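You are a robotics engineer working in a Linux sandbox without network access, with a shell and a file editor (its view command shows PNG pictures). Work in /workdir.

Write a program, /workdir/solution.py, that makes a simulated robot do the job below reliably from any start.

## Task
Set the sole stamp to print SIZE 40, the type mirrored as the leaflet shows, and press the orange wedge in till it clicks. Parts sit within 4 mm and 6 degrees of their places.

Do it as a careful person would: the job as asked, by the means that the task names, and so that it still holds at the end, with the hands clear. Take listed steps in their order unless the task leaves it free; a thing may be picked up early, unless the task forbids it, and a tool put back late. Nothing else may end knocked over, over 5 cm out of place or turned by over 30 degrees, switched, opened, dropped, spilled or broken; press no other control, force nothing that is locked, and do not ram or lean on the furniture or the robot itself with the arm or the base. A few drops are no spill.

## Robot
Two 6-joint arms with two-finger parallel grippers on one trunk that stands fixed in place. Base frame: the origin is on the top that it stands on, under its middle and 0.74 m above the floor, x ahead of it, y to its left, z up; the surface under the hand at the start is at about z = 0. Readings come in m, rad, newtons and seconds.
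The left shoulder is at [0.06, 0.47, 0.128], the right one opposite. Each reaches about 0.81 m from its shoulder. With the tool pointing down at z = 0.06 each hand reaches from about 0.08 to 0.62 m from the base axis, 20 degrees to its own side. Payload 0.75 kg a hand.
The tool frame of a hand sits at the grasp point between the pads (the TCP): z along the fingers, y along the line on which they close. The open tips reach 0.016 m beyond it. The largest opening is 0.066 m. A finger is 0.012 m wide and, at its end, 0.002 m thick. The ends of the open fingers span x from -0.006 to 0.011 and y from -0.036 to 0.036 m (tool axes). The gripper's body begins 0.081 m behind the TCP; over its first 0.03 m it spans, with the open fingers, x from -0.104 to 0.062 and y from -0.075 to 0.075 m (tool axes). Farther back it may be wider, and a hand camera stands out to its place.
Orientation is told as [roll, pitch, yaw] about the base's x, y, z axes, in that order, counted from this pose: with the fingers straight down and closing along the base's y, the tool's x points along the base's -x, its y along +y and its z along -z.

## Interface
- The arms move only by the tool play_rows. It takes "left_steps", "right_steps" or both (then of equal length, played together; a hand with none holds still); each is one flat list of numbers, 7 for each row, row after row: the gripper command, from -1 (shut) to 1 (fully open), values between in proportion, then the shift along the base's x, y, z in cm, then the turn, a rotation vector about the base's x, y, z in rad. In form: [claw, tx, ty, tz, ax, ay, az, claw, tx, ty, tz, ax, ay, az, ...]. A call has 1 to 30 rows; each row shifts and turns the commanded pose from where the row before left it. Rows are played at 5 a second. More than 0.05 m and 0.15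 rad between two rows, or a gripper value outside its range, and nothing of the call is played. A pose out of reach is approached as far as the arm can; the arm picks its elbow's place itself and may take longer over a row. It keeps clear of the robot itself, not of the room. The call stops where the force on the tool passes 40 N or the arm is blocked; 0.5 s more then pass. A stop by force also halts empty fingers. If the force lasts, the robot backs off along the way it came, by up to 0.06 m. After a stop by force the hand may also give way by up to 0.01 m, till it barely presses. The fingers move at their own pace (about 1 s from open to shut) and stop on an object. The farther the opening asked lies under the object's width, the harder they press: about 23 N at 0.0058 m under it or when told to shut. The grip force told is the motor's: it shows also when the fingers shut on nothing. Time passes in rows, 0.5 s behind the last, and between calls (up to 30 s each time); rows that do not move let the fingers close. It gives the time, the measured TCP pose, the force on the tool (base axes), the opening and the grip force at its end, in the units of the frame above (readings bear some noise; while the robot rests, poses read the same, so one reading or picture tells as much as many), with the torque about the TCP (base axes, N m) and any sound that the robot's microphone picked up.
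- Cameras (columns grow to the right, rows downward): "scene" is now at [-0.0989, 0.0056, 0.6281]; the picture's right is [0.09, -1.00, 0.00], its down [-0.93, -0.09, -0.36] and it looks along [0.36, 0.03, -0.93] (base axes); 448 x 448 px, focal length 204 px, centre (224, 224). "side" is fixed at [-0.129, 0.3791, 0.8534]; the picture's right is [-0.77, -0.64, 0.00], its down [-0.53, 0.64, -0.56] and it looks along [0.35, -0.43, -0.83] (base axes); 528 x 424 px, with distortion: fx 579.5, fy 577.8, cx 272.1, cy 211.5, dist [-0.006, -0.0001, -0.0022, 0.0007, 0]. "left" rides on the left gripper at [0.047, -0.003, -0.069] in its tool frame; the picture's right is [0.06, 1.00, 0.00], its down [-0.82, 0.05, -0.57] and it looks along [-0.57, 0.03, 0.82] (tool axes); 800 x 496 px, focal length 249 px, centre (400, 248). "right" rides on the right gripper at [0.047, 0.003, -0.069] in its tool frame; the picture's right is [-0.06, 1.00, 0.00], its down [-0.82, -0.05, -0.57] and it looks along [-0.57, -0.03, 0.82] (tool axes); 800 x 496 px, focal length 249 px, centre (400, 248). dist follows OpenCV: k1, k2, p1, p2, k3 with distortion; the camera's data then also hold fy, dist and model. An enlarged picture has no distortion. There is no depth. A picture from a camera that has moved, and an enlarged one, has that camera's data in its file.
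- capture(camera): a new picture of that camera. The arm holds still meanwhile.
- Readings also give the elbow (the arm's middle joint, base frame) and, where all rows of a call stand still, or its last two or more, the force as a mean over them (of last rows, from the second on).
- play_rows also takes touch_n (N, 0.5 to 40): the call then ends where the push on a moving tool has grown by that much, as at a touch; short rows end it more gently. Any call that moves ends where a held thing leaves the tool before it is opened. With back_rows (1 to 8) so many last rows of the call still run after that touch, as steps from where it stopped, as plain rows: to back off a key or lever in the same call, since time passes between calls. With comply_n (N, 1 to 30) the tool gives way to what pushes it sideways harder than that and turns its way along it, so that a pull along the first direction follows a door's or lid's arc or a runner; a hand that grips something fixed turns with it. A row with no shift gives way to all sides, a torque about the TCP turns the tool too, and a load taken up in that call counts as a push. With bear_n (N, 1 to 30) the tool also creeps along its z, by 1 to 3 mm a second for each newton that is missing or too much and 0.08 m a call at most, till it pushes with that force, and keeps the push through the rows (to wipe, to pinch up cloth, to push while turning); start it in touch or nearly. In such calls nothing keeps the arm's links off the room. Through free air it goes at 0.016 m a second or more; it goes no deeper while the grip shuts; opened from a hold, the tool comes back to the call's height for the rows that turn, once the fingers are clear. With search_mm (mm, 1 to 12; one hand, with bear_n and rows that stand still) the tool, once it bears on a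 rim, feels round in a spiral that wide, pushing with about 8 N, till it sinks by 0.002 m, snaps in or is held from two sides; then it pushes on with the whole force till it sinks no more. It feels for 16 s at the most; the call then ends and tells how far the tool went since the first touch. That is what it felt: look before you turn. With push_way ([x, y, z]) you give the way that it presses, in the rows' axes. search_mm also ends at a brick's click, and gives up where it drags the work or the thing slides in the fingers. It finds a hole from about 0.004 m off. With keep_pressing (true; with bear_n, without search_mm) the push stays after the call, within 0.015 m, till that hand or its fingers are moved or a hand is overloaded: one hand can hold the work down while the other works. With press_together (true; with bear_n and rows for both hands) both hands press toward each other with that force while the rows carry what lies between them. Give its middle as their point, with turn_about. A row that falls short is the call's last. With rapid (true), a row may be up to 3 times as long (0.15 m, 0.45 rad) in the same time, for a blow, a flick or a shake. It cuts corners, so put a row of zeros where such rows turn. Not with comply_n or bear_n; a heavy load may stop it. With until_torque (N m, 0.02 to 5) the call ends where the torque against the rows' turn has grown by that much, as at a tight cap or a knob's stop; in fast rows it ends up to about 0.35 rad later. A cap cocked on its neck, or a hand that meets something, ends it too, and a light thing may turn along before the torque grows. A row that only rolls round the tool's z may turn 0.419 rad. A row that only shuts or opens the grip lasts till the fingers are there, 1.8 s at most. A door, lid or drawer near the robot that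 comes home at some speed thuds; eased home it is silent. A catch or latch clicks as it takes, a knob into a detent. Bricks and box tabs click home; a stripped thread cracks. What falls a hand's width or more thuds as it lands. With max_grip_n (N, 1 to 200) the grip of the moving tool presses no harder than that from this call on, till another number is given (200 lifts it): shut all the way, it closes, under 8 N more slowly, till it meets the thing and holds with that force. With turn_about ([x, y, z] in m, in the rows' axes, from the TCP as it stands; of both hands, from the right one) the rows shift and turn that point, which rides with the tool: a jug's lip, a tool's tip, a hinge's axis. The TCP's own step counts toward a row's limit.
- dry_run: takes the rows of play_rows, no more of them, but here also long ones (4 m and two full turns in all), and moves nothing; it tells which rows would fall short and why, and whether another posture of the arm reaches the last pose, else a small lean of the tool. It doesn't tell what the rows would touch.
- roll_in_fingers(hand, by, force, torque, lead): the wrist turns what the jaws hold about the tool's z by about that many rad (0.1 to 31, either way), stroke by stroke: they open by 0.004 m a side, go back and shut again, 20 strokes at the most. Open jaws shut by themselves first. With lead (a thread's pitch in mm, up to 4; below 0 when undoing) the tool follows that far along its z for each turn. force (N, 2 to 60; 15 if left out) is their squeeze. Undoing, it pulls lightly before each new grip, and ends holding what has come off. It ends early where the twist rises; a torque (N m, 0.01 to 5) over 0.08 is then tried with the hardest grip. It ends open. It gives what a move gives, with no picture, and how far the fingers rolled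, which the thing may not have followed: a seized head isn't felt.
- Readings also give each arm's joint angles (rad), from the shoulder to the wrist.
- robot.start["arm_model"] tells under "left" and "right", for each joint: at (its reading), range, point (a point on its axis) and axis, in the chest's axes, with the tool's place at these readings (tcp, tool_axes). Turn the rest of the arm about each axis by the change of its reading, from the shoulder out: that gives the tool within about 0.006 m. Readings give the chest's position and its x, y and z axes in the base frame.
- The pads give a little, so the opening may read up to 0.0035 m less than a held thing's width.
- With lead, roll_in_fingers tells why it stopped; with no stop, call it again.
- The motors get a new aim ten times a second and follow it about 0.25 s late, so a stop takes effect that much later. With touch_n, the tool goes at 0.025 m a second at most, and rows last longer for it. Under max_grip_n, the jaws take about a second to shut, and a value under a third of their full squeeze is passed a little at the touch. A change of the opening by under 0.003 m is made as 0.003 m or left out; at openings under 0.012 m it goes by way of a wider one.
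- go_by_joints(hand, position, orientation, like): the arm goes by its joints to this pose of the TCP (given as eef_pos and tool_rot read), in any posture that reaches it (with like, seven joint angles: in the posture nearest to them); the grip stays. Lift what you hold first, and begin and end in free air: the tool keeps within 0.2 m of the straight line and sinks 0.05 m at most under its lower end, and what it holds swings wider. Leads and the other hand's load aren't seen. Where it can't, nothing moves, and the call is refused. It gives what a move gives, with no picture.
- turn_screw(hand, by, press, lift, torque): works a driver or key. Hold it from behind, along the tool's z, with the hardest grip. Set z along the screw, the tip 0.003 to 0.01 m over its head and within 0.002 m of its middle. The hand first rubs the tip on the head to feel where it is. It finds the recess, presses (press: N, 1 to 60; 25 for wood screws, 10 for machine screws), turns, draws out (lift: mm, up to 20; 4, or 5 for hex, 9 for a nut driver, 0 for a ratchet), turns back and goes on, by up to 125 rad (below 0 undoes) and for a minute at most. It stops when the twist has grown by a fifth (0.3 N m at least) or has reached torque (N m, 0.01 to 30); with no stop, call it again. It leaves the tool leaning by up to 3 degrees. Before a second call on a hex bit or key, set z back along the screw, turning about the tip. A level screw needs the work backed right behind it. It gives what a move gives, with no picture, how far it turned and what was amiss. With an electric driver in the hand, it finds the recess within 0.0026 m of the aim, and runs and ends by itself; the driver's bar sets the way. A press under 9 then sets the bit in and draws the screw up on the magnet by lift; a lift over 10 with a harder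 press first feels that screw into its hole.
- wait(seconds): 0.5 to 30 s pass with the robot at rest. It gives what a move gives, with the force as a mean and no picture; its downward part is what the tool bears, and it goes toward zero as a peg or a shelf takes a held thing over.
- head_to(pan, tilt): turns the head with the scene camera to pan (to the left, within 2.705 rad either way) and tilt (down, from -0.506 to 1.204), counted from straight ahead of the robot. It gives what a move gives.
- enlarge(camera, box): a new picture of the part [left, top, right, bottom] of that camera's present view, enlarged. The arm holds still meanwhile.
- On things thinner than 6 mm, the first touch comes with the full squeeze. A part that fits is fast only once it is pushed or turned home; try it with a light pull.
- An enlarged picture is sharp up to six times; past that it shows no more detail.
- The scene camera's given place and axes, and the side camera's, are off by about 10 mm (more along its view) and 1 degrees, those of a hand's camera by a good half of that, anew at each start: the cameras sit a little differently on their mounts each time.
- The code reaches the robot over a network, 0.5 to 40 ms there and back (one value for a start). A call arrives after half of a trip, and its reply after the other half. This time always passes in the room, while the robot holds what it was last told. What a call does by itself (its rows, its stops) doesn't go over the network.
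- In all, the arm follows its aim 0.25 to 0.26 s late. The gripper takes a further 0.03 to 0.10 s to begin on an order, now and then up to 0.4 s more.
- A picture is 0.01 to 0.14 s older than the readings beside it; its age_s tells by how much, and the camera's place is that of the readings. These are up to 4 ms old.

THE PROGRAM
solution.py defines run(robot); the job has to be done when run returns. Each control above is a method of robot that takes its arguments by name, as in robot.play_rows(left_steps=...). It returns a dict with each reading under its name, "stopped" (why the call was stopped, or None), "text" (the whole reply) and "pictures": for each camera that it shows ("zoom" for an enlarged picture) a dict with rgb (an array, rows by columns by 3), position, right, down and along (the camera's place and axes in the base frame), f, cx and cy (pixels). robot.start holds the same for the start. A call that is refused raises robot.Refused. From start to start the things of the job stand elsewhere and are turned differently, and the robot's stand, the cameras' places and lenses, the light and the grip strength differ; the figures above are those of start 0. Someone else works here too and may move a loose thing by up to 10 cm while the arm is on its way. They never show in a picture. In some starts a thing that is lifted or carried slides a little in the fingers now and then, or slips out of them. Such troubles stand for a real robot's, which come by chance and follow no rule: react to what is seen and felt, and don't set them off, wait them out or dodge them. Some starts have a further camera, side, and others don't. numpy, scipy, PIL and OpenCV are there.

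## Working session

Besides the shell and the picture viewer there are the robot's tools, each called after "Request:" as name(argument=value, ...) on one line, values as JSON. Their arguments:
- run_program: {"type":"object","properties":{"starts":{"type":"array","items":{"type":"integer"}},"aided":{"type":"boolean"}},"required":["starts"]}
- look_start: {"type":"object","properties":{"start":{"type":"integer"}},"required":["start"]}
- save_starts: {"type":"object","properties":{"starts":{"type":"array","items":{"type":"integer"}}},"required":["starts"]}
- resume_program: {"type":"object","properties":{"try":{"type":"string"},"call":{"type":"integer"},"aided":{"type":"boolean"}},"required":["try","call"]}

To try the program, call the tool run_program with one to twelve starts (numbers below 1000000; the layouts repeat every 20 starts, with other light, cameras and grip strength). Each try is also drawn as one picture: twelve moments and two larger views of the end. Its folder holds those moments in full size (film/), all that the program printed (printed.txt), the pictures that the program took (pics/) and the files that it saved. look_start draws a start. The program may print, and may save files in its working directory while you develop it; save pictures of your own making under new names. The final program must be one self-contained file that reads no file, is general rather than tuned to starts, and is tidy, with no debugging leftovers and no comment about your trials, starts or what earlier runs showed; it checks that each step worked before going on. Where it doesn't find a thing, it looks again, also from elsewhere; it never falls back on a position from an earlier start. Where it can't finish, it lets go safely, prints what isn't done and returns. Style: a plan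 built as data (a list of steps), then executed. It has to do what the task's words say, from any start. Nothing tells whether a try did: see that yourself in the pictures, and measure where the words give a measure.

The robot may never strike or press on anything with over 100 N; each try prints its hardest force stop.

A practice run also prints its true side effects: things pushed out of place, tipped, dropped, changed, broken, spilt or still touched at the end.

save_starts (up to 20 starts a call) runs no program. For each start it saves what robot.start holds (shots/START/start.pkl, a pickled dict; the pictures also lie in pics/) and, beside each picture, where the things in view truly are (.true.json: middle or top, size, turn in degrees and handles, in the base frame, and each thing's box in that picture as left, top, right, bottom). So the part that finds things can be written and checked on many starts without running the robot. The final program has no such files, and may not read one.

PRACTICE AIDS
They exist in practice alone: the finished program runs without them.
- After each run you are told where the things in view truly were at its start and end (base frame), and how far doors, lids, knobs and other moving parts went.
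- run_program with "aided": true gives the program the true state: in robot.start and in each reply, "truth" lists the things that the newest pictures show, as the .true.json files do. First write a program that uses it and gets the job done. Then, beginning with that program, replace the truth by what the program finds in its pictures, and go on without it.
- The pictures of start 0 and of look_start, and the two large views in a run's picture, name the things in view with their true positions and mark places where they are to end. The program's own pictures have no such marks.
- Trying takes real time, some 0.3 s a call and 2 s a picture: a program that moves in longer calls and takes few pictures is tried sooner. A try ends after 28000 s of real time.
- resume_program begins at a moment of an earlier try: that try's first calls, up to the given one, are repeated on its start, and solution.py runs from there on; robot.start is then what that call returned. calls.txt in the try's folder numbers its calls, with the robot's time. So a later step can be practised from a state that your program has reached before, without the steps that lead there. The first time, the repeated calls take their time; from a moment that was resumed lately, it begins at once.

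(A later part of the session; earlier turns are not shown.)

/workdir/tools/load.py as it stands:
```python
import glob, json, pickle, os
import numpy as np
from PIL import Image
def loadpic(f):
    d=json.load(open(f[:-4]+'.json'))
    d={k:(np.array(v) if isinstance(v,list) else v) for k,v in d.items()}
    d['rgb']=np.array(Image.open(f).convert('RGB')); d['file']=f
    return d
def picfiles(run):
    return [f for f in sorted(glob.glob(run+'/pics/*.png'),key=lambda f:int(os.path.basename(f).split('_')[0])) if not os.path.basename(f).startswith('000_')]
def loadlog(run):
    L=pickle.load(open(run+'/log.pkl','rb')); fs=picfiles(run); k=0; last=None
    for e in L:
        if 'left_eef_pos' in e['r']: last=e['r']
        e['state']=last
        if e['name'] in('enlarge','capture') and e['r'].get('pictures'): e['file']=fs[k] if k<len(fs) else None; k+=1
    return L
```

View /tmp/a.png

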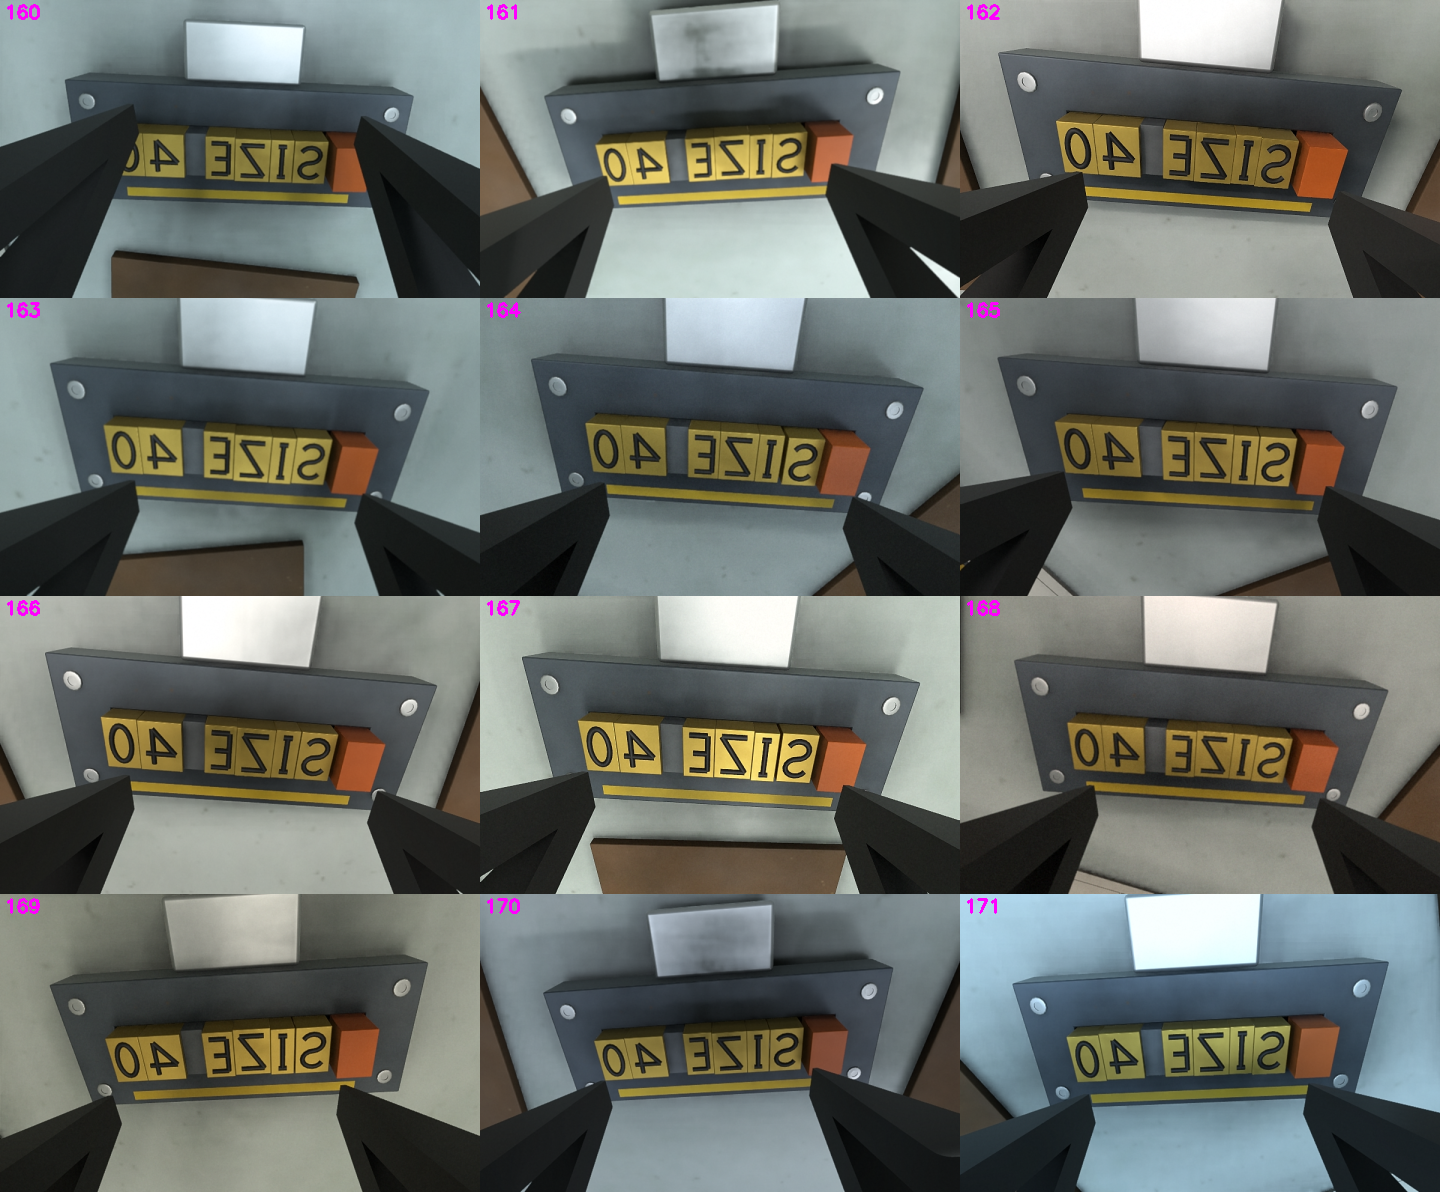

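```bash
cd /workdir && for s in 165 167 169 171; do echo "== $s"; cat runs/043_start$s/printed.txt; grep -n -i -E "stopped|left the tool|thud|click" runs/043_start$s/calls.txt | cut -c1-220 | head -20; done; sed -n 1,60p runs/043_start169/calls.txt | cut -c1-160; ls runs/043_start169 runs/043_start169/pics | head -60; cat tools/sheet.py
```

```text
== 165
Trouble: the right arm stopped: stopped in row 14 (right hand): the held thing left the tool; the commanded pose is now the measured one
Done: the type is set and the wedge has clicked in.
== 167
Trouble: the left arm stopped: stopped in row 6 (left hand): the held thing left the tool; the commanded pose is now the measured one
Trouble: the 0 is not where it was
Done: the type is set and the wedge has clicked in.
== 169
Trouble: the holder is not where it was
Done: the type is set and the wedge has clicked in.
== 171
Trouble: the left arm stopped: stopped in row 9 (left hand): the held thing left the tool; the commanded pose is now the measured one
Trouble: the 0 is not where it was
Trouble: the right arm stopped: stopped in row 10 (right hand): the held thing left the tool; the commanded pose is now the measured one
Done: the type is set and the wedge has clicked in.
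1 5.1 s play_rows
2 8.1 s play_rows
3 9.1 s head_to
4 9.2 s capture
5 9.2 s enlarge
6 16.1 s play_rows
7 16.1 s enlarge
8 24.6 s play_rows
9 27.9 s play_rows
10 27.9 s enlarge
11 36.2 s play_rows
12 42.7 s play_rows
13 44.2 s play_rows
14 44.3 s enlarge
15 51.1 s play_rows
16 51.2 s enlarge
17 56.7 s play_rows
18 56.7 s enlarge
19 62.0 s play_rows
20 62.0 s enlarge
21 64.8 s play_rows
22 64.8 s enlarge
23 73.7 s play_rows
24 75.1 s play_rows
25 80.3 s play_rows
26 80.3 s enlarge
27 89.0 s play_rows
28 95.5 s play_rows
29 96.8 s play_rows
30 96.8 s enlarge
31 102.5 s play_rows
32 102.6 s enlarge
33 111.0 s play_rows
34 112.3 s play_rows
35 112.3 s enlarge
36 120.7 s play_rows
37 122.0 s play_rows
38 122.0 s enlarge
39 131.6 s play_rows
40 132.4 s play_rows
41 132.4 s enlarge
42 138.0 s enlarge
43 156.4 s enlarge
44 156.6 s enlarge
45 166.9 s enlarge
46 167.4 s enlarge
47 177.6 s play_rows
48 179.1 s play_rows
49 179.2 s enlarge
50 188.3 s play_rows
51 189.8 s play_rows
52 196.5 s play_rows
53 197.7 s play_rows
54 197.7 s enlarge
55 201.1 s play_rows
56 202.6 s play_rows
57 203.9 s play_rows
58 206.9 s play_rows
59 213.7 s play_rows
60 216.3 s play_rows
runs/043_start169:
calls.txt
film
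film.png
pics
printed.txt
solution.py

runs/043_start169/pics:
000_left.json
000_left.png
000_right.json
000_right.png
000_scene.json
000_scene.png
000_side.json
000_side.png
005_scene.json
005_scene.png
006_zoom.json
006_zoom.png
009_zoom.json
009_zoom.png
013_zoom.json
013_zoom.png
019_zoom.json
019_zoom.png
022_zoom.json
022_zoom.png
025_zoom.json
025_zoom.png
028_zoom.json
028_zoom.png
030_zoom.json
030_zoom.png
036_zoom.json
036_zoom.png
042_zoom.json
042_zoom.png
045_zoom.json
045_zoom.png
049_zoom.json
049_zoom.png
053_zoom.json
053_zoom.png
057_zoom.json
057_zoom.png
058_zoom.json
058_zoom.png
059_zoom.json
059_zoom.png
061_zoom.json
061_zoom.png
062_zoom.json
062_zoom.png
064_zoom.json
064_zoom.png
068_zoom.json
068_zoom.png
074_zoom.json
import sys,glob,numpy as np,cv2
sys.path.insert(0,'/workdir/tools')
from load import *
run=sys.argv[1]; lo,hi=int(sys.argv[2]),int(sys.argv[3]); cols=int(sys.argv[4]) if len(sys.argv)>4 else 6
calls=[int(l.split()[0]) for l in open(run+'/calls.txt') if l.split()[-1] in('enlarge','capture')]
w=1800//cols; h=w*496//800; ims=[]
for n,f in zip(calls,picfiles(run)):
    if lo<=n<=hi:
        im=Image.open(f).convert('RGB'); im.thumbnail((w,h)); a=np.zeros((h,w,3),'u1'); a[:im.size[1],:im.size[0]]=im
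        cv2.putText(a,str(n),(4,18),0,0.6,(255,0,255),2); ims.append(a)
while len(ims)%cols: ims.append(0*ims[0])
Image.fromarray(np.vstack([np.hstack(ims[i:i+cols]) for i in range(0,len(ims),cols)])).save(sys.argv[5] if len(sys.argv)>5 else '/tmp/a.png'); print(len(ims))
```

View /workdir/runs/043_start169/film.png

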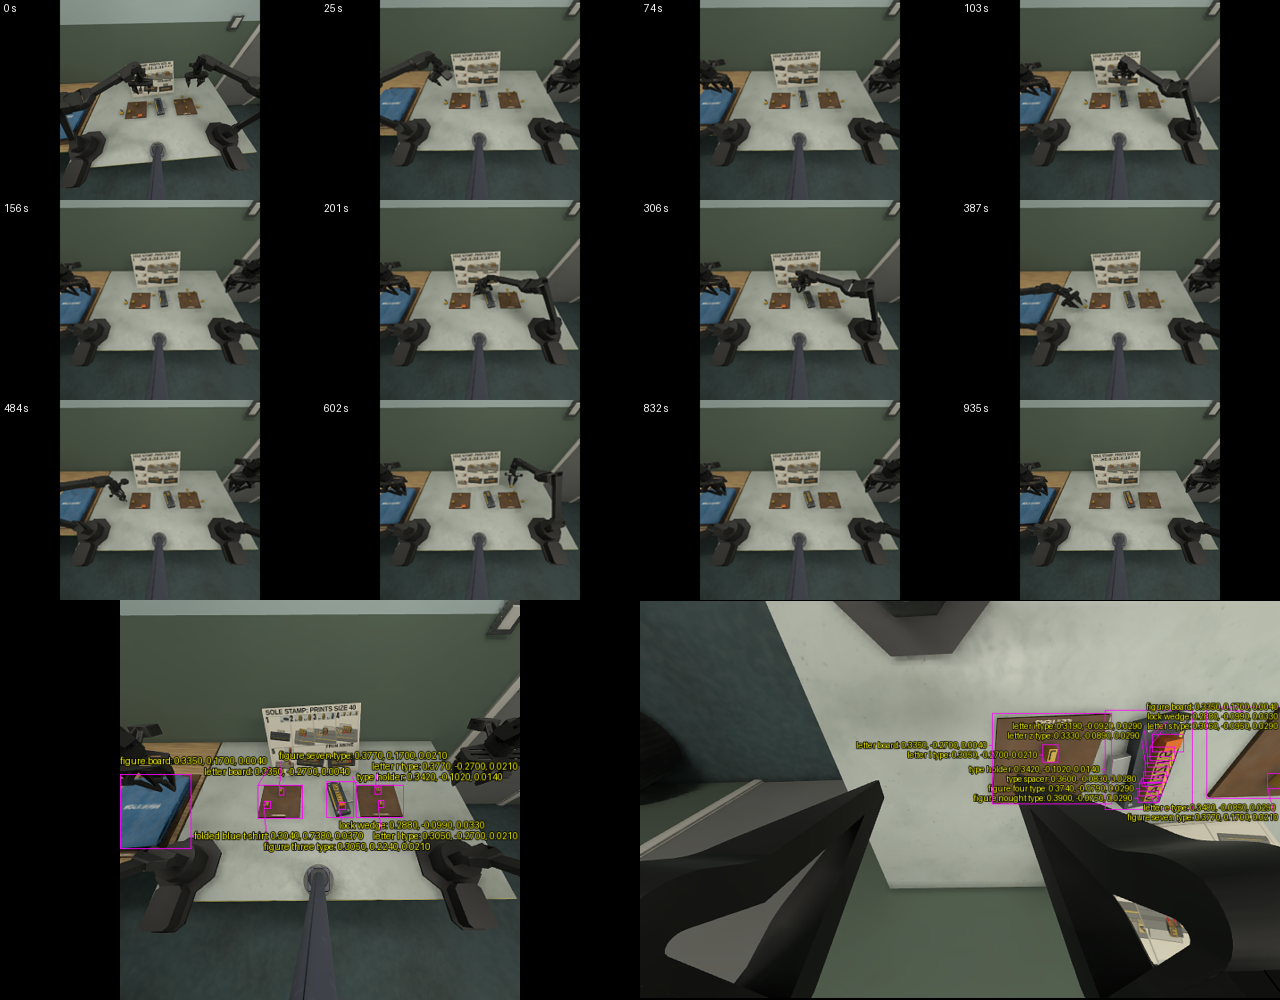

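```bash
cd /workdir && python3 tools/sheet.py runs/043_start169 41 110 5 /tmp/a.png && sed -n 45,95p runs/043_start169/calls.txt | tr '\n' ';'
```

```text
20
45 166.9 s enlarge;46 167.4 s enlarge;47 177.6 s play_rows;48 179.1 s play_rows;49 179.2 s enlarge;50 188.3 s play_rows;51 189.8 s play_rows;52 196.5 s play_rows;53 197.7 s play_rows;54 197.7 s enlarge;55 201.1 s play_rows;56 202.6 s play_rows;57 203.9 s play_rows;58 206.9 s play_rows;59 213.7 s play_rows;60 216.3 s play_rows;61 216.3 s enlarge;62 219.0 s play_rows;63 220.5 s play_rows;64 221.6 s play_rows;65 224.4 s play_rows;66 231.3 s play_rows;67 231.3 s enlarge;68 235.1 s play_rows;69 236.7 s play_rows;70 237.6 s play_rows;71 238.5 s play_rows;72 239.8 s play_rows;73 242.7 s play_rows;74 249.0 s play_rows;75 249.0 s enlarge;76 250.6 s play_rows;77 256.8 s play_rows;78 260.7 s play_rows;79 261.9 s play_rows;80 264.2 s play_rows;81 270.9 s play_rows;82 272.5 s play_rows;83 272.5 s enlarge;84 277.4 s enlarge;85 287.4 s play_rows;86 288.7 s play_rows;87 288.7 s enlarge;88 292.2 s play_rows;89 293.2 s play_rows;90 294.7 s play_rows;91 296.0 s play_rows;92 299.0 s play_rows;93 305.9 s play_rows;94 312.5 s play_rows;95 315.6 s play_rows;
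```

View /tmp/a.png

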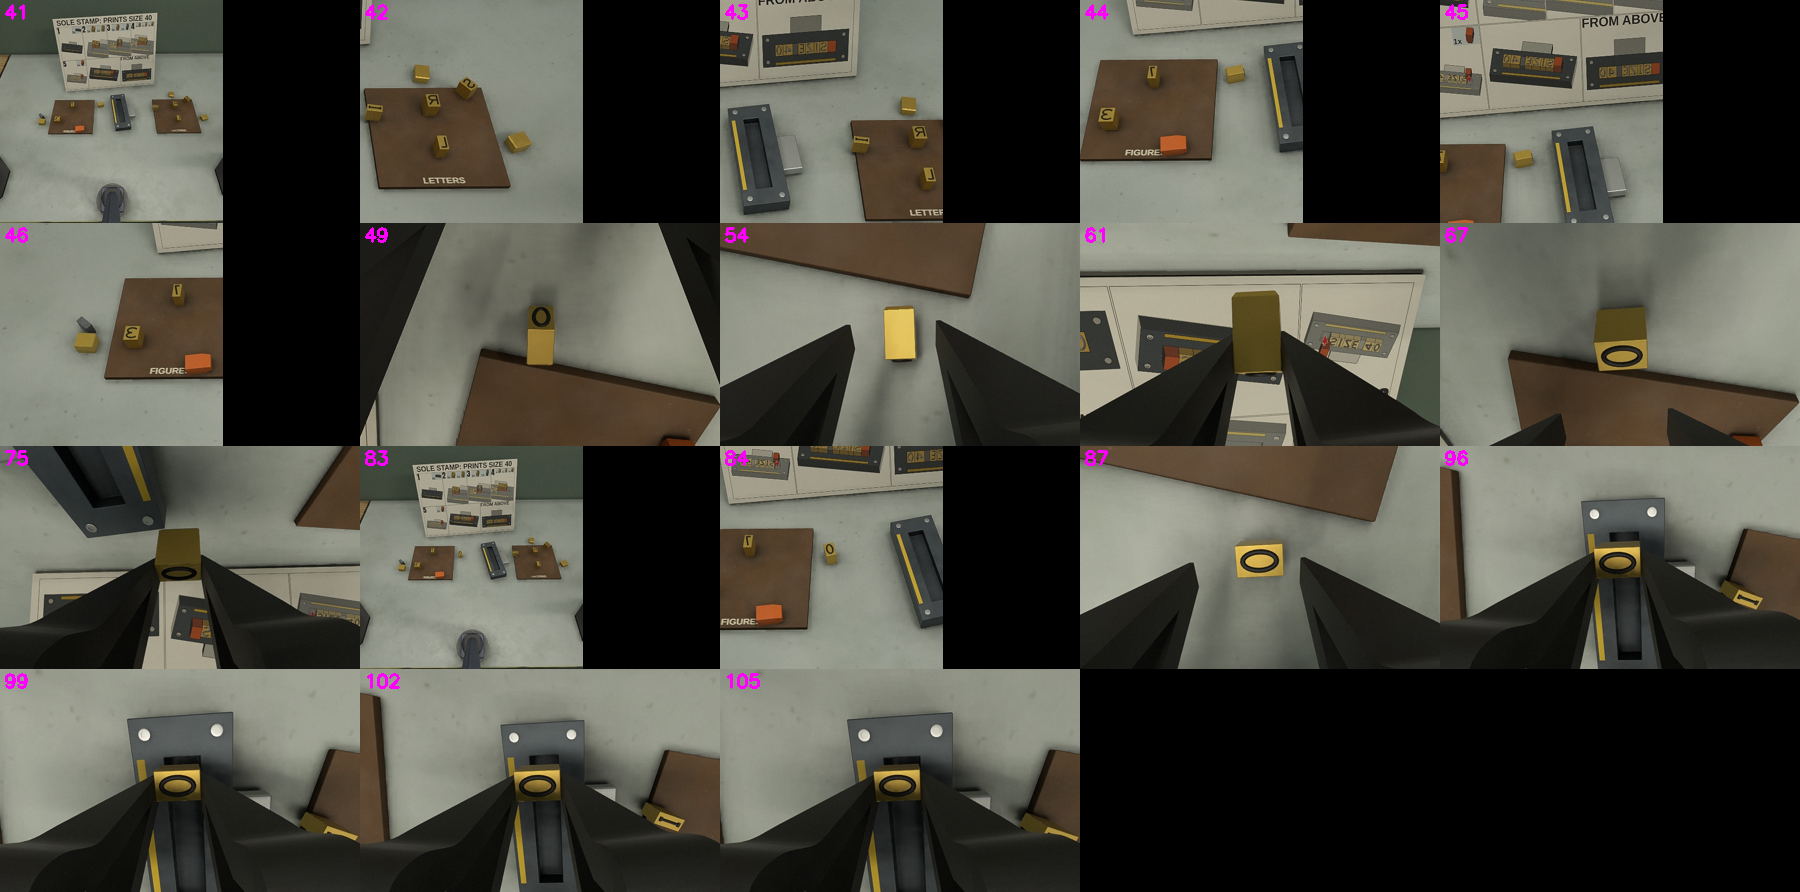

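```bash
cd /workdir && python3 tools/sheet.py runs/043_start171 35 150 7 /tmp/a.png && python3 tools/sheet.py runs/043_start167 35 150 7 /tmp/b.png; grep -n -i -E "truth|debug|trial|TODO|open\(|pickle|imwrite|\.save\(|start [0-9]|run [0-9]|print\(" solution.py; sed -n 1,40p solution.py; cat src/k_plan.py
```

```text
28
35
2412:        print("Trouble:", trouble)
2431:        print("Not done:", "; ".join(step.aim for step in PLAN if not step.done(job)))
2433:        print("Done: the type is set and the wedge has clicked in.")
"""Sets the sole stamp to print SIZE 40 and locks the row with the orange wedge.

The cameras and arms are first calibrated on the holder, the boards and the fingers. Each piece is then found and
read by fitting its model to the edges in a picture, regripped till it stands face up, and set into the holder.
The steps are listed in PLAN, at the end of the file.
"""

import itertools
import re
from dataclasses import dataclass, replace

import cv2
import numpy as np
from numpy.linalg import inv
from scipy.optimize import least_squares, linear_sum_assignment
from scipy.spatial import ConvexHull
from scipy.spatial.transform import Rotation

MM = 0.001
DEG = np.pi / 180
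X, Y, Z = np.eye(3)


# ---------------------------------------------------------------- rigid poses

def rot(vector):
    return cv2.Rodrigues(np.asarray(vector, float))[0]


def rotvec(R):
    cosine = (R[0, 0] + R[1, 1] + R[2, 2] - 1) / 2
    if cosine < -0.9:
        return Rotation.from_matrix(R[:3, :3]).as_rotvec()
    sines = np.array([R[2, 1] - R[1, 2], R[0, 2] - R[2, 0], R[1, 0] - R[0, 1]]) / 2
    return unit(sines) * np.arctan2(norm(sines), cosine)


def pose(R=None, p=(0, 0, 0)):
    T = np.eye(4)
    if R is not None:


# ---------------------------------------------------------------- the plan

@dataclass(eq=False)
class Step:
    """act(job) makes one attempt, and done(job) tells whether the aim holds; troubles use up further attempts."""

    aim: str
    act: object
    done: object
    attempts: int = 8


def setting(name):
    return Step(f"set the {name} into the holder", lambda job: job.move_part(name),
                lambda job: job.locked() or job.is_set(name), 30)


PLAN = [
    Step("calibrate the cameras and arms", Job.calibrate, Job.calibrated),
    Step("take a fallen part off the holder", Job.clear_holder, lambda job: not job.holder_suspect(), 16),
    *map(setting, TYPE),
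    Step("check the type", lambda job: job.check_row(TYPE), lambda job: job.checked >= len(TYPE), 12),
    setting("wedge"),
    Step("press the wedge in till it clicks", Job.press_wedge, Job.locked),
    Step("check the locked row", lambda job: job.check_row(ROW), lambda job: job.checked == len(ROW), 4),
    Step("take the hands clear", Job.clear_hands, Job.hands_clear),
]


def attempt(job, action):
    """Carry out an action; gives the trouble that it met, if any."""
    try:
        action(job)
    except (Trouble, job.robot.Refused) as trouble:
        print("Trouble:", trouble)
        return trouble
    return None


def run(robot):
    """Work on the first step whose aim does not hold, till all do or that step's attempts are used up."""
    job = Job(robot)
    left = {step: step.attempts for step in PLAN}
    while (step := next((step for step in PLAN if not step.done(job)), None)) and left[step] > 0:
        left[step] -= 1
        if trouble := attempt(job, step.act):
            left[step] -= 8 if isinstance(trouble, Missing) else 1
            for _ in range(3):
                if not attempt(job, Job.recover):
                    break
    if step:
        attempt(job, Job.let_go)
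        attempt(job, Job.clear_hands)
        print("Not done:", "; ".join(step.aim for step in PLAN if not step.done(job)))
    else:
        print("Done: the type is set and the wedge has clicked in.")
```

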